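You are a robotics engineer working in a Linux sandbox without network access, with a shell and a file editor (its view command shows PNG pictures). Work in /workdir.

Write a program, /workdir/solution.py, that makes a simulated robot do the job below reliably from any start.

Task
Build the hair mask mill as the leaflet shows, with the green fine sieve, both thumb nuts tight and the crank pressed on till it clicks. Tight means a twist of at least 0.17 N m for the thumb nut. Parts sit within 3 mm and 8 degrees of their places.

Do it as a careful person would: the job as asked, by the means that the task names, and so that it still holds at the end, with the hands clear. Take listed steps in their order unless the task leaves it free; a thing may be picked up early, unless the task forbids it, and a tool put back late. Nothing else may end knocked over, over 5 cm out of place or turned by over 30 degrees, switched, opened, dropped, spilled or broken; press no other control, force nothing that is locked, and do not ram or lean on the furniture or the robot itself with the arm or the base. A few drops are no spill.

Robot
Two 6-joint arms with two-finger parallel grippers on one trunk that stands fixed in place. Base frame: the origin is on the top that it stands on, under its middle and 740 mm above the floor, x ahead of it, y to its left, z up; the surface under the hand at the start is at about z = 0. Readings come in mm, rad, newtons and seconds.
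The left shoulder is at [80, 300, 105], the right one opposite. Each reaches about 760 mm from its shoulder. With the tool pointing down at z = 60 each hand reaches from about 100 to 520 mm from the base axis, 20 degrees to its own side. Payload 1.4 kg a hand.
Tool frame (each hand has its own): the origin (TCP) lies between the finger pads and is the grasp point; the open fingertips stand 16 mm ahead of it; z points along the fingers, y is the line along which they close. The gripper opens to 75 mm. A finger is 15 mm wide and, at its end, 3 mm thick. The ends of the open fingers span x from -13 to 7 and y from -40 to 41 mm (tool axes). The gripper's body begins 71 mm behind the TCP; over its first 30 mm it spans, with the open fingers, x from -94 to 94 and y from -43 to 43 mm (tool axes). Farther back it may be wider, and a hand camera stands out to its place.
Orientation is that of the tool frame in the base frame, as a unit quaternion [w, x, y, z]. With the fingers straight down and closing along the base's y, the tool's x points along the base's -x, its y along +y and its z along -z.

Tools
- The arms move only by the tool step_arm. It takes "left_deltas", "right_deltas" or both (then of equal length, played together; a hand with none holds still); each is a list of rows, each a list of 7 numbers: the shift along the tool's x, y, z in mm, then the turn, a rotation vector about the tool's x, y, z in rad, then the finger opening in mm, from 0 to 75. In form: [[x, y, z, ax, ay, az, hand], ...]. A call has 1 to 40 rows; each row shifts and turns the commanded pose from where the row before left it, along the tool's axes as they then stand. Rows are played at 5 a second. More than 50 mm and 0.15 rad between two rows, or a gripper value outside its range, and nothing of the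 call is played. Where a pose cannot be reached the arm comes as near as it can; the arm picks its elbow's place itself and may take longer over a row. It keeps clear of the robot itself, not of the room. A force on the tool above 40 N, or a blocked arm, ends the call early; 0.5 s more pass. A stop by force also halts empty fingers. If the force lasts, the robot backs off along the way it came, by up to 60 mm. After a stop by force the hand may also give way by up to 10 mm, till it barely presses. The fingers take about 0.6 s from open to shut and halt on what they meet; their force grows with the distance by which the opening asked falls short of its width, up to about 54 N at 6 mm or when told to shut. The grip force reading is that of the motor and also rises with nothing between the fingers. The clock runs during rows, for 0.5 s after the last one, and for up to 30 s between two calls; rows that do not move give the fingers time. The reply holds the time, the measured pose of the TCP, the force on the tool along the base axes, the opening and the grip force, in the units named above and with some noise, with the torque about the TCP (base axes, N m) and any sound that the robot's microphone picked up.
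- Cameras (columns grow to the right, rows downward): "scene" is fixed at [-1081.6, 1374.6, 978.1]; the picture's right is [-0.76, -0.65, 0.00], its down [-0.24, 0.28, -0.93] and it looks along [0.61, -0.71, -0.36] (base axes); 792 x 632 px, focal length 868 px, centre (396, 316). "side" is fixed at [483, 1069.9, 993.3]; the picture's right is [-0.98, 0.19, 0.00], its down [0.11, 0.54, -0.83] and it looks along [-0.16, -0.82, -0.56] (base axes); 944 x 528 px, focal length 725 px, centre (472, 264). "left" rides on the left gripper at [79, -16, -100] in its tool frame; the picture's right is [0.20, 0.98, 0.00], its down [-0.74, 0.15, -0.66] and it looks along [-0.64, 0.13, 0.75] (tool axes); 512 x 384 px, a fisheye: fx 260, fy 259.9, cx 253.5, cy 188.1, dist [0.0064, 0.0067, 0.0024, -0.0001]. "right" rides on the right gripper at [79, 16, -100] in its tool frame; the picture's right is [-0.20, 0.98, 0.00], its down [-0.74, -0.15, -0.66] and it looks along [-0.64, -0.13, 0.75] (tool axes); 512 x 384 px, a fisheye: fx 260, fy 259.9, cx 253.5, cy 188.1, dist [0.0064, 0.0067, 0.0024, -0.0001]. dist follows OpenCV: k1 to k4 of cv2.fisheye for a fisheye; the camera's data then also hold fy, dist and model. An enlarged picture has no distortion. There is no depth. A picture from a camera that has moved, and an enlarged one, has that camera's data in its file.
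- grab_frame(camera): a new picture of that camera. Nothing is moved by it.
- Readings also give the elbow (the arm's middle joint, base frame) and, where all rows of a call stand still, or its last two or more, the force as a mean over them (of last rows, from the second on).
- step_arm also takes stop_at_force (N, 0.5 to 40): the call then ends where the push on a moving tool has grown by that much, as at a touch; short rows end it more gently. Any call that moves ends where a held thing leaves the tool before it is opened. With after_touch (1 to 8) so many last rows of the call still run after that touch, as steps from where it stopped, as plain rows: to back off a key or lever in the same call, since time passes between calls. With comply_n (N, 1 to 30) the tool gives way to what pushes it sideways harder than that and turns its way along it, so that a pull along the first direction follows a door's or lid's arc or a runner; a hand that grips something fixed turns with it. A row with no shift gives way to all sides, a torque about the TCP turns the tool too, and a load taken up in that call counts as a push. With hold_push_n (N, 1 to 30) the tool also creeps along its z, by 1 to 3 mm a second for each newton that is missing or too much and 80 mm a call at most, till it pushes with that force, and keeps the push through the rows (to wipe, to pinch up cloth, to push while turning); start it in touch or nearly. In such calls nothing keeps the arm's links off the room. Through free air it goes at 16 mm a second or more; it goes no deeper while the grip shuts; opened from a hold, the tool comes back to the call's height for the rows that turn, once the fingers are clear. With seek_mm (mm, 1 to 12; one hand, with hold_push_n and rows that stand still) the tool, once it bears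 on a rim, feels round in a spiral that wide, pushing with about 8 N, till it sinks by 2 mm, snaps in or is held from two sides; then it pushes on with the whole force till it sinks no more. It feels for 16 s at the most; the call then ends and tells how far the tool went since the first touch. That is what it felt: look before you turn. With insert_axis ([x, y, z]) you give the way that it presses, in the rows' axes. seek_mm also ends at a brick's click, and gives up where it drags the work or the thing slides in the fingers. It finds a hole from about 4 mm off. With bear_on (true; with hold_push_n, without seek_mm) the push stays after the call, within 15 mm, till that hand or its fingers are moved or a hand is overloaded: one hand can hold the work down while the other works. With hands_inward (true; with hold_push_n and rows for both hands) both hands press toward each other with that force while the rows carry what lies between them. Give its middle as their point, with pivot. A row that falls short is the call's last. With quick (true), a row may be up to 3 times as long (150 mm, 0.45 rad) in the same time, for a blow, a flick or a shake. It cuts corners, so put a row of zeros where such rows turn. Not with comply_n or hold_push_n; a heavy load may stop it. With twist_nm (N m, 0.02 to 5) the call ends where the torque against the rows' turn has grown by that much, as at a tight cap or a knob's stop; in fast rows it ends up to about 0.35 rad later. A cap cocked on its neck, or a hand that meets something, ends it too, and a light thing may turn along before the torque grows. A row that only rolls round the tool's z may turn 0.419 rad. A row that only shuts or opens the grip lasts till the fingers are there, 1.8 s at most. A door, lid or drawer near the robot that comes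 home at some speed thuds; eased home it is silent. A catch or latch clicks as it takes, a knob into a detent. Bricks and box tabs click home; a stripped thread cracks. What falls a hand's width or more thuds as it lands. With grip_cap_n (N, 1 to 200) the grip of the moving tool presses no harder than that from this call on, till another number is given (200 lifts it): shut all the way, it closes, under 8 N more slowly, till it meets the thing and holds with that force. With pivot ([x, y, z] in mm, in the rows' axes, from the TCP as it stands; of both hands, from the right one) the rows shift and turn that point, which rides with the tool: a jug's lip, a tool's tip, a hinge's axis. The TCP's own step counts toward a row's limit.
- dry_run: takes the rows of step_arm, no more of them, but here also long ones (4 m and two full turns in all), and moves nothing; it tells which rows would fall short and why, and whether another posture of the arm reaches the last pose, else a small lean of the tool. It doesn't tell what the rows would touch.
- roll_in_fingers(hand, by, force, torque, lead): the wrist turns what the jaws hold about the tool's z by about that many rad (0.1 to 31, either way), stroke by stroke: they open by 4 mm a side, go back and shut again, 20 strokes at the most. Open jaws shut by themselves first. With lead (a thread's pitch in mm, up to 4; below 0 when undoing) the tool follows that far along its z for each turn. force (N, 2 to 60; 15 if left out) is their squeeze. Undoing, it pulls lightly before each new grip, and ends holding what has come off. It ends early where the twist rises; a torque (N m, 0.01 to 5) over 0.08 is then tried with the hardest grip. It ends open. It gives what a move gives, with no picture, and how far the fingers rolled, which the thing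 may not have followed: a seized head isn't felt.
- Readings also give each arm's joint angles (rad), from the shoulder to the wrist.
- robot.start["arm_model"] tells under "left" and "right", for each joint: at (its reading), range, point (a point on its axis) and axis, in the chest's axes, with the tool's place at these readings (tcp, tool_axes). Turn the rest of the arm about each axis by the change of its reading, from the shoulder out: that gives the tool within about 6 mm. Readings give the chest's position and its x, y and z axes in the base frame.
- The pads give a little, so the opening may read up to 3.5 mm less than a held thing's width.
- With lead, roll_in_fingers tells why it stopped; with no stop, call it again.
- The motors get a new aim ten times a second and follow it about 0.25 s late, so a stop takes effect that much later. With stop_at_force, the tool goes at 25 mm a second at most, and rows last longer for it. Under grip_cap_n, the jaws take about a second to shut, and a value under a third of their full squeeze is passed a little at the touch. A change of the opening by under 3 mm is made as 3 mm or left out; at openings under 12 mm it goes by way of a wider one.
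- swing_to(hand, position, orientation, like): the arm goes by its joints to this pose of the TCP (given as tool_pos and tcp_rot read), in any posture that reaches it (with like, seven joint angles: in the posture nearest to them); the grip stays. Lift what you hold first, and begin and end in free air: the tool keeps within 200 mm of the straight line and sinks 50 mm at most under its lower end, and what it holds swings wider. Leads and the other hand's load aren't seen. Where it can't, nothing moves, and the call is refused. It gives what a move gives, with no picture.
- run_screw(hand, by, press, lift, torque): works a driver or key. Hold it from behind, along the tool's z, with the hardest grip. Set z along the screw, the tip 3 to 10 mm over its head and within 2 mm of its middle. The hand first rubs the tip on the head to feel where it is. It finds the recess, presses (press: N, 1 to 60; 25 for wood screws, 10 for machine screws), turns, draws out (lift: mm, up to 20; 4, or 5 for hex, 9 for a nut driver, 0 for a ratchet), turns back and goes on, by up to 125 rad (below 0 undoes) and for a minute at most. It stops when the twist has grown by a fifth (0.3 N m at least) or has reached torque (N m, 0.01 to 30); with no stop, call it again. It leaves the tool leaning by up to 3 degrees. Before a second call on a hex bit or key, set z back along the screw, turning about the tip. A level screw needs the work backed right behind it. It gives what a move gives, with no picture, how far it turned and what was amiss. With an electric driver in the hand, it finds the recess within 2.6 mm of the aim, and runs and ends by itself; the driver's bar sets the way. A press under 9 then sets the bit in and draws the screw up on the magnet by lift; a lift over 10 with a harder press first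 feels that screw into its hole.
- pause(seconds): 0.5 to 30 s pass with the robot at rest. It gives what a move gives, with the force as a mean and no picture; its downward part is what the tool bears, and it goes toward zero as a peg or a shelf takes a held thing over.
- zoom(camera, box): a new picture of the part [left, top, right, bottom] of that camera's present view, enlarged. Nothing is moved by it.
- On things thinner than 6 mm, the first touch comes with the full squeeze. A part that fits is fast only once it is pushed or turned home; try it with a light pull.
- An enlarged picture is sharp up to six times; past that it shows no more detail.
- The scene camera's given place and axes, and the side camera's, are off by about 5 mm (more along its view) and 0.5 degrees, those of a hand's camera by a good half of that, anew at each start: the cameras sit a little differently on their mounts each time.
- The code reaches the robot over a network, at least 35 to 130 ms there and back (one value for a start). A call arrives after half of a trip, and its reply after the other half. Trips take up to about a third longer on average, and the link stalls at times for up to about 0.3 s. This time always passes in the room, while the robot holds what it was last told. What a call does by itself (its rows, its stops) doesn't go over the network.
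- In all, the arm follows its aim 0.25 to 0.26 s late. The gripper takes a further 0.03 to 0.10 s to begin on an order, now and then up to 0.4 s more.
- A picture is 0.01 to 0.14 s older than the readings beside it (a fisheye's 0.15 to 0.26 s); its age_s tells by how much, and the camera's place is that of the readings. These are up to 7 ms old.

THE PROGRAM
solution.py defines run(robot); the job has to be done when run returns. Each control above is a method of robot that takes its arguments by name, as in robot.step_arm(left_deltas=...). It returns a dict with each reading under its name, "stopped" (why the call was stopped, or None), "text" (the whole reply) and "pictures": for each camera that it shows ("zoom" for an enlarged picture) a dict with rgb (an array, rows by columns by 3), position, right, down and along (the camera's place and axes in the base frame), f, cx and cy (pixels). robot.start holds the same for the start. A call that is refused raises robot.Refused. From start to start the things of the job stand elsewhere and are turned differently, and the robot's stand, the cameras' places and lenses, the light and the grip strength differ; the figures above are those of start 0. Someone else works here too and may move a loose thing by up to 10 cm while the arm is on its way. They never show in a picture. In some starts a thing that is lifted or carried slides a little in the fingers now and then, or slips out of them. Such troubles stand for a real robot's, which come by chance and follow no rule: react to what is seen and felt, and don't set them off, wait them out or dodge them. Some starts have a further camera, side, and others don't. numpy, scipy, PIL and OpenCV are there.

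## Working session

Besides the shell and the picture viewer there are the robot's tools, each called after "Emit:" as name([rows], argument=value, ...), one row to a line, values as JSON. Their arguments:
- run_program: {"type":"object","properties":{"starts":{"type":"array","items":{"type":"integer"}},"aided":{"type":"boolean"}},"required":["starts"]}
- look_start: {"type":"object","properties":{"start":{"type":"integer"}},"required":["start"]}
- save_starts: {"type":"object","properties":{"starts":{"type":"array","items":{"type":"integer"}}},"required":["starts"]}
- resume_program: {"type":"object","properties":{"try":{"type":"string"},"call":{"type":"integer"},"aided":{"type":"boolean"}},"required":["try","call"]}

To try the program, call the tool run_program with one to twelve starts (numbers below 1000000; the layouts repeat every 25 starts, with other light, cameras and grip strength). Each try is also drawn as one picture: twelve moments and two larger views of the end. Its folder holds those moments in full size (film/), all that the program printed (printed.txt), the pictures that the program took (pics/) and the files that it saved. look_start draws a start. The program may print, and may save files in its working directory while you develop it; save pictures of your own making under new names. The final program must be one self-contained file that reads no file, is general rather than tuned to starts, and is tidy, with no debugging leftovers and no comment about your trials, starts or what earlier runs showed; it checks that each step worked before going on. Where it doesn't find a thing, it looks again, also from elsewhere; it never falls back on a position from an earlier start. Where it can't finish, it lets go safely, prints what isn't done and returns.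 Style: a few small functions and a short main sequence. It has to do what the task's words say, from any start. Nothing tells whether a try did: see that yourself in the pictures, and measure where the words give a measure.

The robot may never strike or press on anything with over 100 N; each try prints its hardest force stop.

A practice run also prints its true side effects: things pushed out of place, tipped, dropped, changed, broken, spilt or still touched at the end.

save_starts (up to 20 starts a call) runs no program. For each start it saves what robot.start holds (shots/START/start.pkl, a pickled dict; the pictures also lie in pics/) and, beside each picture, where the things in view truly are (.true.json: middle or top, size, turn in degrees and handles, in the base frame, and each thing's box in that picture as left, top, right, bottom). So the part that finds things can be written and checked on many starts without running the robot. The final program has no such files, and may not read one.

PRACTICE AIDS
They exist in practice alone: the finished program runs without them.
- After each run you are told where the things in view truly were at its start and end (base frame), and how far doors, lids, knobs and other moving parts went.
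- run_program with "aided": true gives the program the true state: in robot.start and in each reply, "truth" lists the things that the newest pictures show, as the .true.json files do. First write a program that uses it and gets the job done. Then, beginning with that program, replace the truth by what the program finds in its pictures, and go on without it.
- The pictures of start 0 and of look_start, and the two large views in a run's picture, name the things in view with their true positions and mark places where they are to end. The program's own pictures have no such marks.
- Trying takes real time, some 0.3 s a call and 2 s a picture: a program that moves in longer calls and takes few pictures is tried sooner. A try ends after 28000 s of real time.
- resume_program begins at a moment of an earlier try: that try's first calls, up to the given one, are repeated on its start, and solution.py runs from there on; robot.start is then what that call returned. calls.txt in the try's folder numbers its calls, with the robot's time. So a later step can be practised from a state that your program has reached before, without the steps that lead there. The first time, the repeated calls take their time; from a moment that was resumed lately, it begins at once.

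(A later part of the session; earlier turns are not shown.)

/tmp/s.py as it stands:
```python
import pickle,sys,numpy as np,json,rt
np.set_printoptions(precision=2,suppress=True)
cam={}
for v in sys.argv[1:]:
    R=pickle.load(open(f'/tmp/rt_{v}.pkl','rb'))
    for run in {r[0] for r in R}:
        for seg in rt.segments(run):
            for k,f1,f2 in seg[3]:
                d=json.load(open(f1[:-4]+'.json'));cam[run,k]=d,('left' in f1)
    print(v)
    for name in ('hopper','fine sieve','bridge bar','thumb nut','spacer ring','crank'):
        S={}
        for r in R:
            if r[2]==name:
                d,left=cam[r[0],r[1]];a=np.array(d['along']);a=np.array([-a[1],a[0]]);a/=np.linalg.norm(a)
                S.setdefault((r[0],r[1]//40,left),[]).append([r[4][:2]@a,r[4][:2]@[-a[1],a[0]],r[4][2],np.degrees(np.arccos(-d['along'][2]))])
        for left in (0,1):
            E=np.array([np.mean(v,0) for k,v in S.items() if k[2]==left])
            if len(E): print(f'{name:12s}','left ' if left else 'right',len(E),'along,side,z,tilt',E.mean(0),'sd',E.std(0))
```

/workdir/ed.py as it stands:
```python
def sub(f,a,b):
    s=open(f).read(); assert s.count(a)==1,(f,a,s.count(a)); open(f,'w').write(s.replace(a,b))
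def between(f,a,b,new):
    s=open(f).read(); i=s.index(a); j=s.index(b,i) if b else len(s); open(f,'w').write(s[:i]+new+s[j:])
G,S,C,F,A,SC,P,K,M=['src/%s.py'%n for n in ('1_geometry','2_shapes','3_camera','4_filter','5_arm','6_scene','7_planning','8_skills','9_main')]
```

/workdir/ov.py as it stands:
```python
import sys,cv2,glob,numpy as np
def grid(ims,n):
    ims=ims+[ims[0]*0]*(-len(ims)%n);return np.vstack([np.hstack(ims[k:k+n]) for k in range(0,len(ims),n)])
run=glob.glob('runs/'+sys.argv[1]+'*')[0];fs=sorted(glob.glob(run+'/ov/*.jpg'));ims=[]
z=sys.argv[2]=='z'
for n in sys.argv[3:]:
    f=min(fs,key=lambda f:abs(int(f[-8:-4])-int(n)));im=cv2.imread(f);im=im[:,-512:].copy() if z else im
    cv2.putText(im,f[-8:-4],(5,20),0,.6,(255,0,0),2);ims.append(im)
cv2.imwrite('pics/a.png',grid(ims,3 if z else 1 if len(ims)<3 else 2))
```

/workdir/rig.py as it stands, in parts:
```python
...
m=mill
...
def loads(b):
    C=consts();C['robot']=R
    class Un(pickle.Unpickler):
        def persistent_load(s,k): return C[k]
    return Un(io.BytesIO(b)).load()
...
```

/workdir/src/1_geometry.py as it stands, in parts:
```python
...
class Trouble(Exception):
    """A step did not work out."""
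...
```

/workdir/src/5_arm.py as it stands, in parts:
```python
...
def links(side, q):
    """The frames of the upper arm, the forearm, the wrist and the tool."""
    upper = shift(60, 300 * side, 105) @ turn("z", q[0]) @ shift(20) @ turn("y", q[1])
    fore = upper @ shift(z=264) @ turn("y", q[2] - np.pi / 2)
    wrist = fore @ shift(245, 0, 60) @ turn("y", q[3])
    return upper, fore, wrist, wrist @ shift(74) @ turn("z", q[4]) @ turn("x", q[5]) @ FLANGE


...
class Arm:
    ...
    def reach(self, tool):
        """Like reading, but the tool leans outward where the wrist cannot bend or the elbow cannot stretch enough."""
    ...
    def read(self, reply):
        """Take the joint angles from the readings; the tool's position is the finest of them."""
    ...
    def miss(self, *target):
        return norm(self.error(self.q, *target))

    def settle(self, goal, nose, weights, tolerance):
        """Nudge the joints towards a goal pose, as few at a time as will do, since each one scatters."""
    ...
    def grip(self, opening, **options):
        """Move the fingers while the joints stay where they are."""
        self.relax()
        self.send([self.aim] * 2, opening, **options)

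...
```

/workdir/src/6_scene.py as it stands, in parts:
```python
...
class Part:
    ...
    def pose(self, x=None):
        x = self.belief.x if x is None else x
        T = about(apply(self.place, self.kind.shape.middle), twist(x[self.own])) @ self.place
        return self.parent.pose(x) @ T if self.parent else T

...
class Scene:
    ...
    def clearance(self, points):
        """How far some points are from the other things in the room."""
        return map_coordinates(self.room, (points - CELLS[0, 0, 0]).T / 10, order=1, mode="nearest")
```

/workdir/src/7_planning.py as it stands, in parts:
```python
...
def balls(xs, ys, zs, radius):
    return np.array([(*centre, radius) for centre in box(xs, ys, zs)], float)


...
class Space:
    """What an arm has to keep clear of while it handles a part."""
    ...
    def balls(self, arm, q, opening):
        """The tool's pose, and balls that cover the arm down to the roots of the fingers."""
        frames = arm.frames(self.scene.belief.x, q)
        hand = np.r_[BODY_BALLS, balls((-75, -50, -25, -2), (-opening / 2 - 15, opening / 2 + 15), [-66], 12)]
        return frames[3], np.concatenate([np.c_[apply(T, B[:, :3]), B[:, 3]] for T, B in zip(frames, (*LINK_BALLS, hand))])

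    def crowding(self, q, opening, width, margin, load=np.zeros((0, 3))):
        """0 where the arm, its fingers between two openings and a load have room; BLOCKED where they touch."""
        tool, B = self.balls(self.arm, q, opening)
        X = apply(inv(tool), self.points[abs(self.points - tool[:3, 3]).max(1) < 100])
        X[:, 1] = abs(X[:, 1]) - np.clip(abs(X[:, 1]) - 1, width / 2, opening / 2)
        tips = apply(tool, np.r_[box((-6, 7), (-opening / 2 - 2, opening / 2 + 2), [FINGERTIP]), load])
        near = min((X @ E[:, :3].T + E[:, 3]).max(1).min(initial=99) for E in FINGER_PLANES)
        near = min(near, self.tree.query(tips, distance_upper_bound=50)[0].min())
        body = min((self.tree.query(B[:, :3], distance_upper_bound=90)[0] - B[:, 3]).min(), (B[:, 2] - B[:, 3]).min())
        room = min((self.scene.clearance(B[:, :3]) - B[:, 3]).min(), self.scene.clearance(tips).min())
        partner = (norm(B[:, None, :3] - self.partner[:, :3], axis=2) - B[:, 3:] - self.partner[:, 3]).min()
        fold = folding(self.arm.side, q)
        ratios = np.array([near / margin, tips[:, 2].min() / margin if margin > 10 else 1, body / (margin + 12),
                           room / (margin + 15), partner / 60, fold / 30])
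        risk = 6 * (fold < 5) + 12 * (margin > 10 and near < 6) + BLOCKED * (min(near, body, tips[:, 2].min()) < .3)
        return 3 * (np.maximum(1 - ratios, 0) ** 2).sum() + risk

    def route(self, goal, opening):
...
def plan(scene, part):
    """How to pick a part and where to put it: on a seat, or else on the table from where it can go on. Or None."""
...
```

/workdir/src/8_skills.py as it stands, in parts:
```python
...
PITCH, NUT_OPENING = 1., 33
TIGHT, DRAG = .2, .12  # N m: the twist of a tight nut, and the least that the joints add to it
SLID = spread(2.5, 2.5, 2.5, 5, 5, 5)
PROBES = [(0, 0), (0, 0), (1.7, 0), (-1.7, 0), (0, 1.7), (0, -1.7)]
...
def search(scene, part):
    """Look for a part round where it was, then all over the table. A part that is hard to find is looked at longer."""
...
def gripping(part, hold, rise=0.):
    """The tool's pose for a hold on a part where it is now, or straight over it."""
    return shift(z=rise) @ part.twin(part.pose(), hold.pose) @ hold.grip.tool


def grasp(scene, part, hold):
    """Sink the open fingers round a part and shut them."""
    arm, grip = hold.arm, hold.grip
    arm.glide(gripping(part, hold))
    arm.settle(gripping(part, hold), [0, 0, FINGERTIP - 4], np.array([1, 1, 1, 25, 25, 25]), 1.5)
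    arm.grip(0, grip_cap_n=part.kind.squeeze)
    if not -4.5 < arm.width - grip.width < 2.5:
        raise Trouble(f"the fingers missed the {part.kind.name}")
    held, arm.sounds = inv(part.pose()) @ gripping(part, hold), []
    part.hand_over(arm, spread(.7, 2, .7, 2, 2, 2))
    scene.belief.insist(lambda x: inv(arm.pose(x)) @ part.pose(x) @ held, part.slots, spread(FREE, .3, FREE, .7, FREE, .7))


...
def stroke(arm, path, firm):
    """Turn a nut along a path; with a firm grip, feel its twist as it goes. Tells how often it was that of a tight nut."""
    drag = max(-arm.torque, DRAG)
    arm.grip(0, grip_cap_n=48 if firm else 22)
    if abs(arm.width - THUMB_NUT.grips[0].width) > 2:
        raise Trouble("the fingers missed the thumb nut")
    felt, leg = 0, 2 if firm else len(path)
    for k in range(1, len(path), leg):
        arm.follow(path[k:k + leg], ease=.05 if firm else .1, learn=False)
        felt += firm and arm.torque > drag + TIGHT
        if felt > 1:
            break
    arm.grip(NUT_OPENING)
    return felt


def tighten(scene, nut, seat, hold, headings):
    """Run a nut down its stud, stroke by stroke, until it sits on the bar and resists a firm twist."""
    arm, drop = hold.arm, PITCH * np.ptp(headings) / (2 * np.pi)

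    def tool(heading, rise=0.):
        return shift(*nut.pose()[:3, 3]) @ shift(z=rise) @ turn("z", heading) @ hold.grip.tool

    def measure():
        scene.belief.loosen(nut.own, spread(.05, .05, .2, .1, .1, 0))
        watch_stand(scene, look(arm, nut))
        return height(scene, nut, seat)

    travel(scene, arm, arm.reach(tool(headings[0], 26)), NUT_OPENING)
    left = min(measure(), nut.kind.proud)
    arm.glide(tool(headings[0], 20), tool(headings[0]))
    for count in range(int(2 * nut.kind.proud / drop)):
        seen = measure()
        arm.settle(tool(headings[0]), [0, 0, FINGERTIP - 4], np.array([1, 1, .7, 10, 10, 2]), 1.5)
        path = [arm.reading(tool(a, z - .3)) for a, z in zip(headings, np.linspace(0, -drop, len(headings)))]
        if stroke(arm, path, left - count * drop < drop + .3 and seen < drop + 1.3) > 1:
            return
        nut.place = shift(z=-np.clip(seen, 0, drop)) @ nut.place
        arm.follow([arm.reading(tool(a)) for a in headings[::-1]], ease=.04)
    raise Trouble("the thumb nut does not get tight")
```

```bash
cd /workdir && cat > tq.py <<'E'
import sys,glob,re
for d in sorted(sum((glob.glob('runs/'+a+'*') for a in sys.argv[1:]),[])):
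    L=open(d+'/log.txt').read().split('\n');out=[]
    for i,l in enumerate(L):
        if ' FASTEN ' in l:
            j=next((k for k in range(i+1,len(L)) if ' MOUNT ' in L[k] or ' FASTEN ' in L[k]),len(L))
            ys=[(float(x.group(1)),float(x.group(2))) for s in L[i:j] for x in [re.search(r'true \[.*, ([\d.]+)\] y(-?[\d.]+)',s)] if x]
            tot=sum((b[1]-a[1]+90)%360-90-360*((b[1]-a[1]+90)%360-90>30) for a,b in zip(ys,ys[1:]))
            T=[float(re.search(r'T \[.*, (-?[\d.]+)\]',s).group(1)) for s in L[i:j] if 'RES' in s][-5:]
            out.append(f"y0 {ys[0][1]:5.0f} last {ys[-1][1]:5.0f} tot {tot:6.0f} firm {[s.split()[-1] for s in L[i:j] if 'STROKE True' in s]} T {T}")
    print(d[-3:],*out,sep='\n   ')
E
./r tq.py 048; sed -n '1240,1282p' runs/048_start305/log.txt | cut -c1-200
```

```text
300
   y0   143 last   134 tot  -2169 firm ['0', '0', '2'] T [0.13, 0.12, 0.26, 0.37, 0.47]
   y0   -76 last   -92 tot  -2176 firm ['1', '2'] T [0.21, 0.26, 0.33, 0.46, 0.36]
303
   y0  -176 last  -149 tot  -2133 firm ['0', '2'] T [0.1, 0.15, 0.28, 0.33, 0.5]
   y0    31 last    45 tot  -2146 firm ['0', '2'] T [0.14, 0.14, 0.26, 0.41, 0.53]
305
   y0   100 last    96 tot  -2164 firm ['0', '2'] T [0.09, 0.14, 0.19, 0.4, 0.42]
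   y0   -49 last   -35 tot  -2146 firm ['0', '2'] T [0.11, 0.18, 0.27, 0.44, 0.58]
309
   y0   -59 last    16 tot  -2085 firm ['0', '2'] T [0.13, 0.16, 0.19, 0.34, 0.46]
   y0   105 last  -176 tot  -2081 firm ['0', '2'] T [0.25, 0.31, 0.57, 0.32, 0.64]
312
   y0    77 last   100 tot  -2137 firm ['0', '2'] T [0.09, 0.15, 0.24, 0.36, 0.51]
   y0   -62 last   -28 tot  -2126 firm ['0', '2'] T [0.12, 0.14, 0.22, 0.41, 0.35]
316
   y0   167 last  -132 tot  -2099 firm ['0', '2'] T [0.09, 0.15, 0.22, 0.37, 0.53]
   y0   -87 last   -99 tot  -2172 firm ['0', '2'] T [0.12, 0.19, 0.27, 0.43, 0.55]
319
   y0    20 last   100 tot  -2080 firm ['2'] T [0.13, 0.19, 0.24, 0.39, 0.5]
   y0  -139 last  -115 tot  -2136 firm ['0', '2'] T [0.19, 0.31, 0.2, 0.49, 0.47]
321
   y0   145 last   139 tot  -2166 firm ['0', '2'] T [0.16, 0.21, 0.4, 0.3, 0.52]
   y0   150 last   140 tot  -2170 firm ['0', '2'] T [0.12, 0.13, 0.31, 0.41, 0.49]
322
   y0    18 last    15 tot  -2163 firm ['0', '2'] T [0.12, 0.22, 0.36, 0.29, 0.42]
   y0   -19 last   -14 tot  -2155 firm ['0', '2'] T [0.11, 0.15, 0.25, 0.37, 0.48]
324
   y0   -32 last   109 tot  -2019 firm ['2'] T [0.17, 0.18, 0.3, 0.45, 0.53]
   y0    -2 last    14 tot  -2144 firm ['0', '2'] T [0.12, 0.25, 0.3, 0.48, 0.58]
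 786  obs paddle True [0.44] 41 move [-0.1  0.  -0.1] [ 0.  0. -0.] 0.1s
 786  obs bridge bar True [0.81] 137 move [-0.  -0.   0.1] [-0. -0. -0.] 0.1s
 786  obs thumb nut False [0.0] 1 move [0. 0. 0.] [0. 0. 0.] 0.0s
 786  obs thumb nut True [0.62] 150 move [ 0.  -0.1  0. ] [-0.  0.  0.] 0.1s
 786  rel thumb nut [-0.1 -0.1  0.8 -0.1  0.5 -0. ] true [281.0, -12.0, 137.0] y120.0 t0
 786  settle 1.33 -> 1.33 in 0
 788   grip 0 -> 21.6 44.1
 789   follow right [ 0.94  0.35  1.28  1.41  0.18 -1.  ] err [-0.1 -0.1 -0.1  0.3 -0.6 -0.4] F [3.6, 3.1, 3.8] T [-0.04, 0.28, 0.1] RES
 790   follow right [ 0.93  0.35  1.28  1.38  0.15 -0.76] err [-0.1 -0.1 -0.2  0.4 -0.7 -0.2] F [4.0, 4.6, 5.3] T [0.01, 0.28, 0.15] RES
 791   follow right [ 0.93  0.35  1.28  1.35  0.12 -0.52] err [-0.1 -0.1 -0.1  0.4 -0.6 -0.4] F [3.4, 4.3, 5.2] T [-0.04, 0.25, 0.1] RES
 792   follow right [ 0.92  0.35  1.28  1.33  0.09 -0.29] err [-0.  -0.  -0.2  0.4 -0.6 -0.2] F [3.2, 3.0, 5.3] T [0.06, 0.3, 0.11] RES
 793   follow right [ 0.91  0.35  1.29  1.32  0.05 -0.05] err [ 0.  -0.1 -0.1  0.4 -0.5 -0.4] F [3.1, 5.2, 5.5] T [0.06, 0.25, 0.13] RES
 794   follow right [0.9  0.35 1.29 1.32 0.   0.18] err [ 0.2 -0.1 -0.1  0.4 -0.7 -0.2] F [5.6, 4.9, 7.6] T [0.19, 0.14, 0.13] RES
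 795   follow right [ 0.9   0.35  1.29  1.33 -0.04  0.41] err [ 0.1 -0.1 -0.1  0.4 -0.5 -0.5] F [3.6, 3.8, 5.8] T [0.03, 0.0, 0.13] RES
 796   follow right [ 0.89  0.35  1.28  1.35 -0.07  0.65] err [ 0.2 -0.1 -0.   0.2 -0.6 -0.6] F [-1.2, -0.2, 2.0] T [-0.05, -0.02, 0.13] RES
 797   follow right [ 0.88  0.35  1.28  1.37 -0.1   0.88] err [ 0.2 -0.1 -0.1  0.2 -0.5 -0.4] F [-0.6, -1.3, 2.2] T [-0.06, 0.09, 0.12] RES
 798   follow right [ 0.88  0.35  1.28  1.41 -0.13  1.12] err [ 0.3 -0.2 -0.   0.  -0.7 -0.4] F [1.1, 2.6, 1.8] T [-0.12, 0.11, 0.1] RES
 799   follow right [ 0.87  0.35  1.28  1.45 -0.14  1.37] err [ 0.3 -0.1  0.1 -0.1 -0.6 -0.6] F [0.5, 0.2, 2.8] T [-0.17, 0.16, 0.11] RES
 801   grip 33 -> 32.5 0.0
 801  STROKE True 0
 803   anchor right [-0.   0.1 -0.1  0.1  0.1 -0.1] 
 803  follow right [ 0.94  0.35  1.28  1.45  0.19 -1.25] err [ 0.  -0.1  0.5 -0.6  0.1  0.3] F [-2.6, -4.9, -3.2] T [0.01, -0.09, -0.06]
 805  obs MILL True [0.64] 1268 move [ 0.5 -0.4  0.2] [-0.1 -0.1  0. ] 0.7s
 805  obs stand True [0.63] 602 move [ 0.1  0.  -0.1] [-0. -0. -0.] 0.2s
 805  obs cup True [0.69] 38 move [ 0. -0. -0.] [ 0. -0.  0.] 0.1s
 805  obs hopper True [0.61] 263 move [ 0.1  0.1 -0.1] [-0. -0. -0.] 0.1s
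 805  obs fine sieve False [0.29] 19 move [0. 0. 0.] [0. 0. 0.] 0.1s
 805  obs paddle True [0.37] 41 move [-0. -0. -0.] [ 0.  0. -0.] 0.1s
 805  obs bridge bar True [0.84] 155 move [0. 0. 0.] [-0. -0. -0.] 0.1s
 805  obs thumb nut False [0.0] 1 move [0. 0. 0.] [0. 0. 0.] 0.0s
 805  obs thumb nut True [0.67] 148 move [ 0.  0. -0.] [-0.  0.  0.] 0.1s
 805  rel thumb nut [-0.1 -0.   0.4 -0.1  0.5  0. ] true [281.0, -12.0, 137.0] y-35.0 t0
 805  settle 1.38 -> 1.38 in 0
 807   grip 0 -> 21.4 44.4
 808   follow right [ 0.94  0.35  1.28  1.41  0.18 -1.  ] err [-0.  -0.1  0.2 -0.1 -0.3 -0.8] F [-3.3, -4.1, -6.1] T [0.09, 0.04, 0.18] RES
 809   follow right [ 0.93  0.35  1.28  1.37  0.15 -0.76] err [ 0.1 -0.   0.2  0.2 -0.2 -1.1] F [-0.8, -0.5, -0.3] T [0.01, 0.02, 0.27] RES
 810   follow right [ 0.93  0.35  1.29  1.35  0.12 -0.52] err [ 0.4 -0.   0.1  0.6  0.5 -1.9] F [-3.1, -2.6, -3.6] T [-0.01, -0.02, 0.44] RES
 811   follow right [ 0.92  0.35  1.29  1.33  0.09 -0.29] err [ 0.8 -0.   0.   0.8  0.6 -2.6] F [-1.6, 0.2, 0.2] T [-0.04, -0.07, 0.58] RES
 813   grip 33 -> 32.5 0.2
 813  STROKE True 2
 815  grip 33 -> 32.5 0.1
 816  follow right [ 0.94  0.37  1.15  1.46  0.1  -0.33] err [ 0.1 -0.5  0.5 -0.2 -0.  -0. ] F [-6.0, -6.7, -6.8] T [0.09, -0.03, 0.02]
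 816 MOUNT spacer ring t=1302 cpu=201 ([274.0, 51.0, 116.0], -91.0) ([277.0, 50.0, 70.0], -94.0)
```

```bash
cd /workdir && awk '$1>=817' runs/048_start312/log.txt | grep -v "route\|anchor\|False \[0.0\]" | cut -c1-220 | head -60; ./r ov.py 048_start312 w 825 829 842 846
```

```text
 817    obs MILL True [0.62] 1405 move [-1.6 -0.3  0.7] [-0.1 -0.2 -0.1] 0.6s
 817    obs stand True [0.69] 367 move [-0.2  0.1 -0.1] [ 0.  -0.  -0.1] 0.2s
 817    obs cup True [0.87] 68 move [-0.  0.  0.] [0. 0. 0.] 0.1s
 817    obs hopper True [0.55] 265 move [ 0.   0.1 -0.1] [ 0. -0.  0.] 0.1s
 817    obs fine sieve True [0.37] 58 move [0. 0. 0.] [ 0. -0. -0.] 0.1s
 817    obs paddle True [0.42] 220 move [-0.  -0.1 -0.2] [ 0.1 -0.  -0.4] 0.1s
 817    obs bridge bar True [0.77] 277 move [0.  0.  0.1] [ 0. -0.  0.] 0.1s
 817    obs thumb nut True [0.71] 70 move [ 0. -0. -0.] [-0. -0.  0.] 0.0s
 817    obs thumb nut True [0.56] 69 move [ 0. -0.  0.] [-0.  -0.  -0.1] 0.0s
 817    obs spacer ring True [0.57] 186 move [ 0.5 -0.1 -1.2] [-0.2 -0.1  0.2] 0.1s
 817   SEATED True
 817   rel spacer ring [-0.   0.8  0.  -0.2 -0.1  0. ] true [281.0, 49.0, 134.0] y-119.0 t0
 817 MOUNT crank t=1228 cpu=207 ([282.0, 45.0, 116.0], 30.0) ([281.0, 48.0, 70.0], -90.0)
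 817  plan crank left z[-0.11 -0.55 -0.83] y[-0.98  0.19  0.  ] at [366. 212.  10.] c3.6 -> left z[ 0.   -0.62 -0.79] y[ 1.  0. -0.] at [389. 175.   3.] c0.2 1.6s
 819  follow right [ 0.  -0.6  1.4  1.4  0.   0. ] err [ 0.3 -1.1  0.3 -0.1 -0.1  0.4] F [0.4, 4.6, 3.3] T [0.0, -0.12, -0.09]
 821  PICK crank true [358.0, 232.0, 10.0] y168.0 t90
 824   follow left [ 0.25  0.34  1.97  1.08 -0.54 -1.  ] err [-0.4  0.4  0.3 -0.3  0.3 -0.5] F [-2.5, -0.9, 1.4] T [0.08, 0.03, -0.06]
 826    obs crank True [0.55] 150 move [-0.2  0.  -0.6] [-0.   0.7 -0.1] 0.1s
 826    obs crank True [0.54] 150 move [ 0.  -0.1  0.1] [ 0.1 -0.   0. ] 0.1s
 826   find crank True [366. 213.  10.] true [358.0, 232.0, 10.0] y168.0 t90 0.8s
 827   follow left [ 0.25  0.39  2.01  1.   -0.53 -0.99] err [ 0.  -1.1 -1.4  2.5 -0.2 -0.2] F [3.3, 1.2, 10.9] T [1.2, 0.17, -0.04]
 829   obs crank True [0.57] 310 move [-0.9  0.2  0.5] [-0.1 -0.1 -0. ] 0.1s
 830   follow left [ 0.25  0.4   2.01  0.98 -0.53 -0.99] err [ 0.  -2.  -1.6  3.5 -0.2 -0.3] F [0.0, 0.1, 15.5] T [1.44, 0.16, -0.01]
 833   settle 17.13 -> 17.37 in 3
 835   grip 0 -> 0.0 45.1
 835  TROUBLE in pick the fingers missed the crank
 835  >> Trying again: the fingers missed the crank.
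 835  RECOVER crank true [360.0, 231.0, 10.0] y167.0 t90
 837   grip 38 -> 38.1 0.0
 838   follow left [ 0.26  0.3   1.88  1.24 -0.52 -1.01] err [ 0.1  1.  -0.   0.  -0.   0. ] F [-0.6, 0.0, -4.5] T [0.07, -0.07, 0.02]
 838  plan crank left z[-0.09 -0.43 -0.9 ] y[ 0.98 -0.2  -0.  ] at [366. 213.  10.] c2.2 -> left z[ 0.   -0.72 -0.69] y[-1.  0. -0.] at [284. 210.   3.] c2.6 1.9s
 840  PICK crank true [378.0, 225.0, 10.0] y161.0 t90
 844   follow left [-0.06  0.1   2.01  1.06 -0.46  1.77] err [-0.1  0.4  0.6 -0.7  0.1  0.4] F [-1.6, 0.8, 1.2] T [-0.11, 0.04, 0.09]
 846    obs crank True [0.64] 144 move [ 1.4 -0.2  0.5] [ 0.1 -1.   0.2] 0.1s
 846    obs crank True [0.76] 164 move [-0.  -0.   0.2] [-0. -0.  0.] 0.0s
 846   find crank True [385. 202.  10.] true [378.0, 225.0, 10.0] y161.0 t90 0.8s
 846  TROUBLE in pick the crank is not where it was
 846  >> Trying again: the crank is not where it was.
 846  RECOVER crank true [378.0, 225.0, 10.0] y161.0 t90
 848   grip 38 -> 38.1 0.2
 849   follow left [-0.06  0.07  1.88  1.23 -0.46  1.78] err [ 0.   0.5 -0.3  0.4  0.  -0. ] F [1.3, 0.8, -3.9] T [-0.02, -0.07, 0.01]
 849  plan crank left z[-0.14 -0.41 -0.9 ] y[ 0.95 -0.33 -0.  ] at [385. 202.  10.] c3.7 -> left z[ 0.   -0.72 -0.69] y[-1.  0. -0.] at [284. 210.   3.] c2.6 1.7s
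 851  PICK crank true [378.0, 225.0, 10.0] y161.0 t90
 853   follow left [-0.09  0.22  1.88  1.13 -0.45  1.89] err [-0.  -0.1  0.3 -0.8  0.1  0.1] F [-2.5, 0.7, 2.1] T [-0.08, 0.08, 0.12]
 855    obs crank True [0.75] 166 move [ 2.  -1.2 -1.5] [ 0.  -6.9  0.2] 0.1s
 855    obs crank True [0.6] 166 move [ 0.   0.1 -0.4] [ 0.1 -0.1 -0. ] 0.1s
 855   find crank True [385. 202.  10.] true [378.0, 225.0, 10.0] y161.0 t90 1.1s
 856   follow left [-0.09  0.24  1.94  1.04 -0.45  1.89] err [ 0.   0.2 -0.  -0.3  0.  -0.1] F [0.9, 0.7, 2.6] T [0.05, 0.0, -0.09]
 858   obs crank True [0.67] 288 move [-0.5  0.1 -0.1] [0.1 0.1 0.1] 0.1s
 859   follow left [-0.09  0.25  1.96  1.02 -0.45  1.89] err [ 0.1  0.   0.1 -0.3  0.  -0.1] F [0.6, 0.8, 2.9] T [0.03, 0.04, -0.01]
 859   settle 0.79 -> 0.79 in 0
 861   grip 0 -> 18.7 34.6
 862   follow left [-0.08  0.22  1.91  1.09 -0.45  1.89] err [-0.1  0.5  0.2 -0.1  0.  -0. ] F [-0.1, 0.8, -4.9] T [-0.03, -0.1, -0.04]
 864   obs crank True [0.68] 224 move [-0.1  0.5 -0.1] [ 0.3 -0.4  0.3] 0.1s
 864  SET_DOWN crank true [377.0, 225.0, 25.0] y160.0 t90
 868   follow left [ 0.22  0.21  2.21  0.92 -0.79 -1.21] err [ 0.2  0.1  0.7 -0.   0.6  0.3] F [-1.4, -1.1, 1.6] T [0.11, 0.01, -0.09]
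 870   obs crank True [0.66] 224 move [-0.  -0.  -0.3] [-0.  -0.1  0.1] 0.1s
 871   follow left [ 0.22  0.28  2.26  0.8  -0.79 -1.21] err [-0.1 -0.2 -0.3  0.5  0.  -0.1] F [-0.6, 1.1, 4.3] T [0.12, 0.03, -0.07]
 873   grip 38 -> 37.8 0.0
 874   follow left [ 0.21  0.2   2.2   0.94 -0.79 -1.21] err [ 0.1  0.1  0.  -0.1 -0.  -0. ] F [0.1, 0.0, -3.4] T [0.07, -0.09, -0.01]Traceback (most recent call last):
  File "/workdir/ov.py", line 9, in <module>
    cv2.imwrite('pics/a.png',grid(ims,3 if z else 1 if len(ims)<3 else 2))
                             ~~~~^^^^^^^^^^^^^^^^^^^^^^^^^^^^^^^^^^^^^^^^
  File "/workdir/ov.py", line 3, in grid
    ims=ims+[ims[0]*0]*(-len(ims)%n);return np.vstack([np.hstack(ims[k:k+n]) for k in range(0,len(ims),n)])
                                            ~~~~~~~~~^^^^^^^^^^^^^^^^^^^^^^^^^^^^^^^^^^^^^^^^^^^^^^^^^^^^^^
    return _nx.concatenate(arrs, 0, dtype=dtype, casting=casting)
           ~~~~~~~~~~~~~~~^^^^^^^^^^^^^^^^^^^^^^^^^^^^^^^^^^^^^^^
ValueError: all the input array dimensions except for the concatenation axis must match exactly, but along dimension 1, the array at index 0 has size 1536 and the array at index 1 has size 1024
```

View /workdir/pics/a.png

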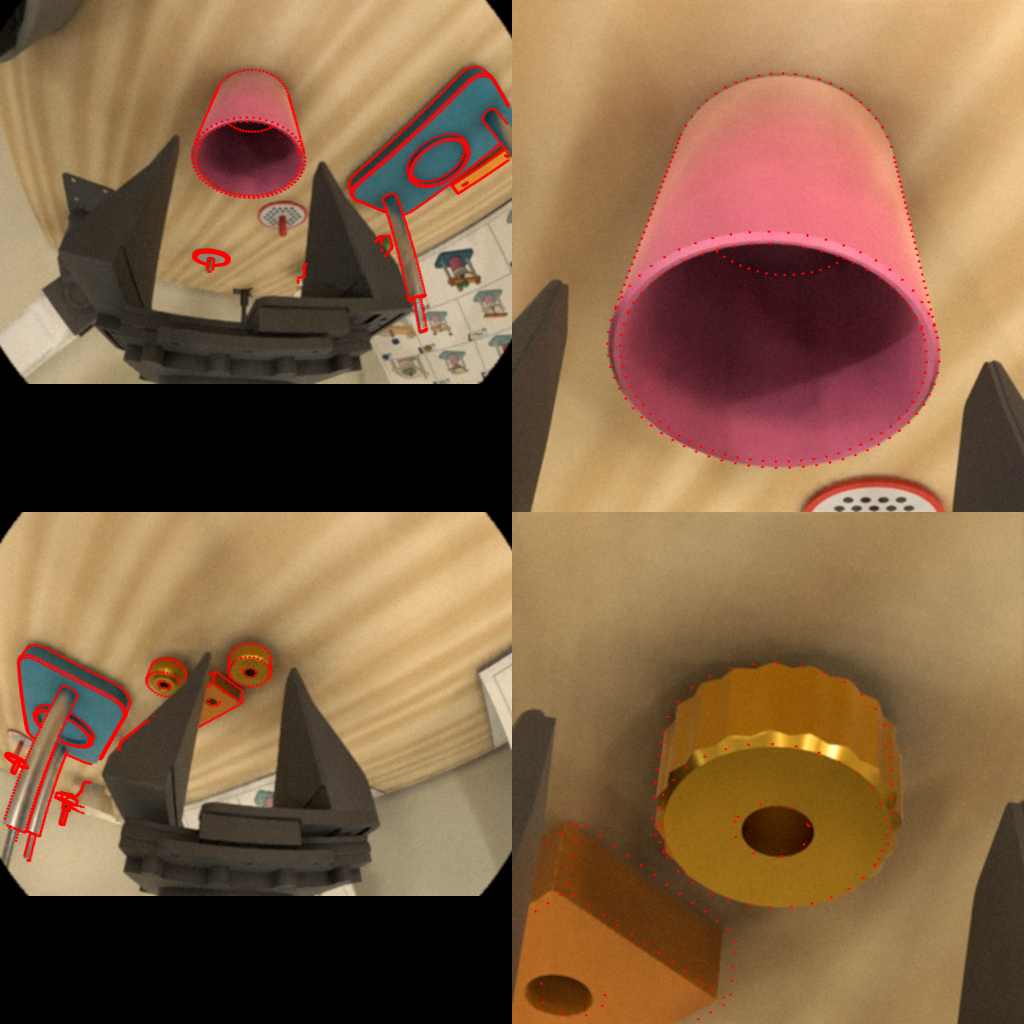

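```bash
cd /workdir && cat > rm.py <<'E'
import rig,glob,sys,numpy as np,cv2,itertools,json
from rig import m
class Fake: n=0;truth=None
rig.R=Fake()
for f in sorted(sum((glob.glob(f'runs/{a}*/ck/*_{t}.pkl') for a in sys.argv[1:] for t in('pick','set_down')),[])):
    scene,part,hold=rig.loads(open(f,'rb').read())
    arm=hold.arm;q=arm.reach(hold.pose@hold.grip.tool);sp=m.Space(scene,arm,part)
    tool,B=sp.balls(arm,q,hold.grip.opening)
    r=scene.clearance(B[:,:3])-B[:,3]
    if r.min()<14: print(f[5:17],f[21:-4],part.kind.name,'cost %.1f room %.0f'%(hold.cost,r.min()),B[r.argmin()].round(),r.argmin())
E
./r rm.py 048; grep -n "follow" runs/048_start305/log.txt | awk '$2>861' | cut -c1-200 | head -12
```

```text
048_start300 0200_pick bridge bar cost 0.6 room 14 [ 484. -218.   92.   14.] 21
048_start303 0204_pick bridge bar cost 12.3 room -19 [ 564. -571.  183.   32.] 12
048_start305 0229_pick bridge bar cost 10.7 room -17 [473. -34. 214.  32.] 12
048_start305 0287_pick bridge bar cost 3.4 room 1 [484. 123. 148.  32.] 12
048_start309 0222_pick bridge bar cost 8.4 room -10 [396. -10. 102.  14.] 25
048_start309 0675_pick crank cost 1.9 room 5 [483. 183. 116.  32.] 12
048_start312 0347_pick thumb nut cost 1.1 room 11 [427. -68. 165.  32.] 12
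048_start312 0821_pick crank cost 3.6 room -2 [322. 355.  31.  12.] 38
048_start312 0840_pick crank cost 2.2 room 4 [348. 383.  79.  19.] 33
048_start312 0864_set_down crank cost 2.6 room 3 [333. 325.  37.  14.] 14
048_start321 0433_pick thumb nut cost 1.5 room 10 [ 550. -153.  161.   19.] 34
048_start322 0157_pick fine sieve cost 1.5 room 8 [  75. -540.  221.   32.] 12
048_start324 0175_pick paddle cost 4.7 room 9 [ 328. -395.  218.   36.] 8
1382: 863  follow right [ 0.  -0.6  1.4  1.4  0.   0. ] err [-1.2 -0.8  0.2  0.4  1.  -0.6] F [1.2, 3.5, 4.4] T [0.02, 0.0, -0.08]
1385: 867   follow left [-0.2   0.2   1.96  0.58  0.42 -0.74] err [ 0.4  0.2 -0.1  0.1 -0.3 -0.1] F [-0.3, 1.4, 2.9] T [-0.04, 0.15, -0.08]
1389: 870   follow left [-0.2   0.24  2.02  0.49  0.43 -0.75] err [ 0.2 -0.1  0.3 -0.2 -0.2 -0.2] F [0.5, 1.2, 3.4] T [-0.05, 0.13, -0.12]
1391: 873   follow left [-0.21  0.25  2.03  0.47  0.43 -0.75] err [ 0.1 -0.2  0.   0.1 -0.2 -0.1] F [-0.2, 1.9, 3.2] T [-0.1, 0.12, 0.0]
1394: 876   follow left [-0.2   0.21  1.99  0.54  0.42 -0.75] err [ 0.1  0.8 -0.1  0.1 -0.  -0. ] F [0.3, 0.0, -5.6] T [0.0, -0.11, 0.01]
1399: 881   follow left [ 0.27  0.33  1.97  1.09 -0.63 -1.27] err [-0.2  0.1 -0.5  0.5  0.6 -0.2] F [-5.0, -2.8, -0.2] T [0.1, 0.0, -0.05]
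1401: 884   follow left [ 0.27  0.38  2.02  0.99 -0.63 -1.27] err [-0.2 -0.1 -0.4  1.1  0.2 -0.1] F [0.6, -1.4, 4.9] T [0.38, 0.16, 0.12]
1403: 887   follow left [ 0.27  0.32  1.96  1.13 -0.63 -1.27] err [-0.2  0.1  0.4 -0.7 -0.  -0. ] F [0.6, 0.9, -4.3] T [0.06, -0.1, 0.0]
1408: 892   follow left [-0.22 -0.15  2.2   0.8   0.08 -0.24] err [ 0.1 -0.   0.  -0.4  0.   0. ] F [4.8, -0.9, 1.4] T [-0.14, 0.09, 0.03]
1412: 895   follow left [-0.21 -0.08  2.32  0.6   0.04 -0.12] err [ 0.1  0.5 -0.1 -0.1 -0.3  0.2] F [-0.7, -1.1, 2.8] T [0.08, 0.11, 0.06]
1414: 898   follow left [-0.21 -0.07  2.33  0.58  0.04 -0.12] err [-0.1 -0.   0.2 -0.1 -0.1  0.2] F [0.9, -0.6, 2.5] T [-0.03, 0.1, -0.13]
1417: 901   follow left [-0.21 -0.1   2.28  0.66  0.04 -0.12] err [ 0.  -0.2  0.2 -0.1 -0.  -0. ] F [-0.3, 0.3, -4.1] T [-0.01, -0.06, 0.03]
```

```bash
cd /workdir && cat > /tmp/v.py <<'E'
import rig,glob,sys,numpy as np,re
from rig import m
out=[]
for d in sorted(glob.glob('runs/048*')+glob.glob('runs/040*')+glob.glob('runs/038*')):
    L=open(d+'/log.txt').read().split('\n')
    for i,l in enumerate(L):
        if ' PICK ' in l:
            fs=[s for s in L[i:i+14] if ' follow ' in s]
            arm=fs[-1].split()[2];fs=[s for s in fs if s.split()[2]==arm]
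            if len(fs)<2: continue
            s=fs[1];q,e=[np.array(x.split(),float) for x in re.findall(r'\[([^\]]*)\]',s)[:2]]
            side=1 if arm=='left' else -1
            out.append((round(m.norm((m.links(side,q+np.radians(e))[3]-m.links(side,q)[3])[:3,3]),1),d[-3:],s.split()[0],l.split()[2]))
out.sort();print(len(out),out[-15:])
E
./r /tmp/v.py
```

```text
242 [(np.float64(5.1), '218', '318', 'thumb'), (np.float64(5.2), '316', '311', 'thumb'), (np.float64(6.0), '303', '211', 'bridge'), (np.float64(6.0), '319', '767', 'crank'), (np.float64(6.1), '303', '658', 'spacer'), (np.float64(6.4), '316', '867', 'crank'), (np.float64(6.6), '316', '203', 'paddle'), (np.float64(6.7), '300', '698', 'crank'), (np.float64(7.2), '208', '353', 'spacer'), (np.float64(7.2), '214', '359', 'thumb'), (np.float64(9.1), '210', '207', 'bridge'), (np.float64(10.1), '208', '52', 'cup'), (np.float64(10.2), '305', '183', 'paddle'), (np.float64(10.8), '210', '52', 'cup'), (np.float64(11.7), '312', '827', 'crank')]
```

```bash
cd /workdir && for x in "038_start208 47 60" "048_start305 178 192" "038_start210 47 58" "038_start210 203 214" "038_start214 355 364"; do set -- $x; echo $1; awk -v a=$2 -v b=$3 '$1>=a&&$1<=b' runs/$1/log.txt | grep -v "route\|anchor\|obs" | cut -c1-190; done
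```

```text
038_start208
  49   follow right [-0.22  0.71  1.01  1.28  0.07 -0.38] err [ 0.2 -0.4  0.2 -0.4  0.1  0.3] F [-12.2, 3.6, -4.1] T [-0.04, 0.09, -0.08]
  52   follow right [-0.22  0.67  1.14  1.18  0.07 -0.37] err [ 0.1  1.4 -0.   0.  -0.2  0. ] F [11.4, -2.4, 1.9] T [0.1, 0.1, -0.05]
  55   follow right [-0.22  0.67  1.17  1.15  0.07 -0.37] err [ 0.1  1.5 -0.5  0.3  0.1  0. ] F [11.7, -2.3, 1.5] T [-0.08, 0.13, -0.02]
048_start305
 178  PICK paddle true [155.0, -262.0, 36.0] y-177.0 t0
 180   follow left [-1.27  0.94  0.63  1.08 -0.58  0.81] err [ 0.1 -1.1  1.  -0.5 -0.1 -0.1] F [-4.3, 14.3, -3.7] T [0.13, 0.01, 0.12]
 183   follow left [-1.27  0.99  0.73  1.   -0.57  0.82] err [ 0.  -1.2  0.2  0.1 -0.1 -0.1] F [2.0, -3.2, 2.2] T [0.08, 0.15, 0.02]
 186   follow left [-1.27  0.99  0.76  0.98 -0.57  0.82] err [-0.  -0.3  0.   0.5  0.   0.2] F [-0.8, 1.9, 2.1] T [0.14, 0.06, 0.08]
038_start210
  49   follow right [-0.25  0.63  1.13  1.2   0.1  -0.62] err [ 0.2 -0.1 -0.4 -0.3  0.2  0.2] F [-4.9, 1.9, -1.0] T [-0.01, 0.07, -0.07]
  52   follow right [-0.25  0.59  1.26  1.1   0.1  -0.61] err [-0.   1.5  0.   0.1 -0.3 -0.1] F [9.7, -2.2, 1.5] T [0.11, 0.07, -0.02]
  55   follow right [-0.25  0.59  1.28  1.07  0.1  -0.61] err [ 0.1  1.2  0.2 -0.3  0.3 -0.1] F [10.3, -2.6, 1.1] T [-0.07, 0.1, 0.01]
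038_start210
 204   follow left [-0.74  0.85  1.01  0.76 -0.18  0.34] err [ 0.  -0.3 -0.5  0.2 -0.5 -0. ] F [-6.4, 6.4, -0.4] T [0.14, 0.05, 0.08]
 207   follow left [-0.74  0.84  1.07  0.7  -0.18  0.34] err [ 0.1  0.1  1.   0.2  0.3 -0.2] F [1.4, -1.3, 3.4] T [0.0, 0.0, 0.07]
 210   follow left [-0.74  0.84  1.09  0.68 -0.18  0.34] err [ 0.2 -0.1 -0.2  1.5 -0.1 -0.2] F [2.6, -2.4, 4.0] T [0.17, -0.01, 0.16]
 212   settle 5.49 -> 1.08 in 2
 214   grip 0 -> 23.3 32.2
038_start214
 356   follow right [ 0.52  1.04  0.71  0.75  0.25 -0.3 ] err [ 0.   0.1 -0.   0.1  0.   0.2] F [-12.7, -6.5, -1.8] T [-0.08, 0.09, -0.1]
 359   follow right [ 0.51  1.01  0.82  0.66  0.25 -0.3 ] err [0.1 0.2 0.3 0.8 0.  0. ] F [12.2, 8.9, 2.6] T [-0.15, 0.07, -0.06]
 362   follow right [ 0.51  1.01  0.85  0.63  0.25 -0.3 ] err [ 0.1 -0.1  0.   0.3 -0.   0.1] F [6.9, 5.1, 1.2] T [-0.03, 0.09, 0.0]
 362   settle 1.42 -> 1.42 in 0
 364   grip 0 -> 21.3 31.5
```

```bash
cd /workdir && cat > /tmp/e.py <<'E'
from ed import *
sub(P,'''        risk = 6 * (fold < 5) + 12 * (margin > 10 and near < 6) + BLOCKED * (min(near, body, tips[:, 2].min()) < .3)
        return 3 * (np.maximum(1 - ratios, 0) ** 2).sum() + risk
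''','''        risk = 6 * (fold < 5) + 12 * (margin > 10 and near < 6) + np.clip((8 - room) / 3, 0, 4)
        return 3 * (np.maximum(1 - ratios, 0) ** 2).sum() + risk + BLOCKED * (min(near, body, tips[:, 2].min()) < .3)
''')
sub(K,'''    arm.settle(gripping(part, hold), [0, 0, FINGERTIP - 4], np.array([1, 1, 1, 25, 25, 25]), 1.5)
''','''    target = gripping(part, hold), [0, 0, FINGERTIP - 4], np.array([1, 1, 1, 25, 25, 25])
    arm.settle(*target, 1.5)
    if arm.miss(*target) > 10:
        raise Trouble(f"something keeps the hand from the {part.kind.name}")
''')
sub(K,'''        felt += firm and arm.torque > drag + TIGHT
        if felt > 1:
            break
    arm.grip(NUT_OPENING)
    return felt
''','''        felt += firm * np.searchsorted(TIGHT, arm.torque - drag)
        if felt > 1:
            break
    arm.grip(NUT_OPENING)
    return felt > 1
''')
sub(K,'''feel its twist as it goes. Tells how often it was that of a tight nut."""''','''feel its twist as it goes. Tells whether it is tight."""''')
sub(K,'''seen < drop + 1.3) > 1:''','''seen < drop + 1.3):''')
sub(K,'''TIGHT, DRAG = .2, .12  # N m: the twist of a tight nut, and the least that the joints add to it
''','''TIGHT = .2, .32  # N m: a nut is tight when the first twist is felt twice, or the second once
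DRAG = .12       # N m: the least that the joints' friction adds to a twist
''')
E
./r /tmp/e.py; grep -h "settle" runs/04[08]*/log.txt | awk '{print $5}' | sort -n | tail -8; cat > pl.py <<'E'
import rig,glob,sys,numpy as np,time
from rig import m
class Fake: n=0;truth=None
rig.R=Fake()
for a in sys.argv[1:]:
  for f in sorted(glob.glob('runs/'+a)):
    scene,part=rig.loads(open(f,'rb').read())
    t=time.time();r=m.plan(scene,part)
    print(f[5:17],part.kind.name,'%.1fs'%(time.time()-t),[(h.arm.name,(h.pose@h.grip.tool)[:3,2].round(2),h.pose[:3,3].round(),round(h.cost,1)) for h in r or ()])
E
./r pl.py "048_start312/ck/*mount9*" "048_start305/ck/*mount9*" "048_start30[359]/ck/*mount5*"; grep -h " plan bridge" runs/048_start30[359]/log.txt
```

```text
1.49
1.62
1.68
1.82
2.08
2.88
3.75
17.37
048_start312 crank 2.2s [('left', array([-0.08, -0.43, -0.9 ]), array([366., 212.,  10.]), np.float64(2.8)), ('left', array([-0.62, -0.36, -0.69]), array([194., 272.,   3.]), np.float64(0.1))]
048_start305 crank 0.4s [('left', array([ 0.46,  0.31, -0.83]), array([441., 310.,  10.]), np.float64(0.1)), ('left', array([ 0.  , -0.62, -0.79]), array([319., 245.,   3.]), np.float64(0.2))]
048_start303 bridge bar 0.4s [('right', array([ 0.,  0., -1.]), array([ 483., -490.,   -0.]), np.float64(16.3)), ('right', array([-0.,  0., -1.]), array([ 342., -303.,  120.]), np.float64(5.5))]
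048_start305 bridge bar 0.6s [('right', array([ 0.13,  0.63, -0.77]), array([432.,   7.,  -0.]), np.float64(14.7)), ('right', array([ 0.  ,  0.64, -0.76]), array([282.,  44., 120.]), np.float64(1.1))]
048_start309 bridge bar 0.6s [('right', array([ 0.03,  0.17, -0.98]), array([355., -22.,  -0.]), np.float64(12.4)), ('right', array([-0.  ,  0.18, -0.98]), array([223., -51., 120.]), np.float64(4.0))]
 202  plan bridge bar right z[ 0.  0. -1.] y[0.97 0.24 0.  ] at [ 483. -490.   -0.] c12.3 -> right z[-0.  0. -1.] y[-1.   -0.01  0.  ] at [ 342. -303.  120.] c5.5 0.4s
 225  plan bridge bar right z[ 0.13  0.63 -0.77] y[-0.98  0.2  -0.  ] at [432.   7.  -0.] c10.7 -> right z[ 0.    0.64 -0.76] y[-1.  0. -0.] at [282.  44. 120.] c1.1 0.7s
 262  plan bridge bar NONE 0.9s
 283  plan bridge bar left z[-0.15 -0.43 -0.89] y[-0.94  0.33 -0.  ] at [370.  40.  -0.] c3.4 -> left z[ 0.    0.45 -0.89] y[ 1. -0.  0.] at [140.  70.   0.] c0.6 2.4s
 313  plan bridge bar right z[ 0.    0.34 -0.94] y[-1.  0.  0.] at [138.  71.   0.] c0.2 -> right z[ 0.    0.34 -0.94] y[-1.  0. -0.] at [282.  44. 120.] c0.3 0.6s
 220  plan bridge bar right z[ 0.03  0.17 -0.98] y[-0.99  0.17 -0.  ] at [355. -22.  -0.] c8.4 -> right z[-0.    0.18 -0.98] y[-1.   -0.02  0.  ] at [223. -51. 120.] c4.0 0.5s
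```

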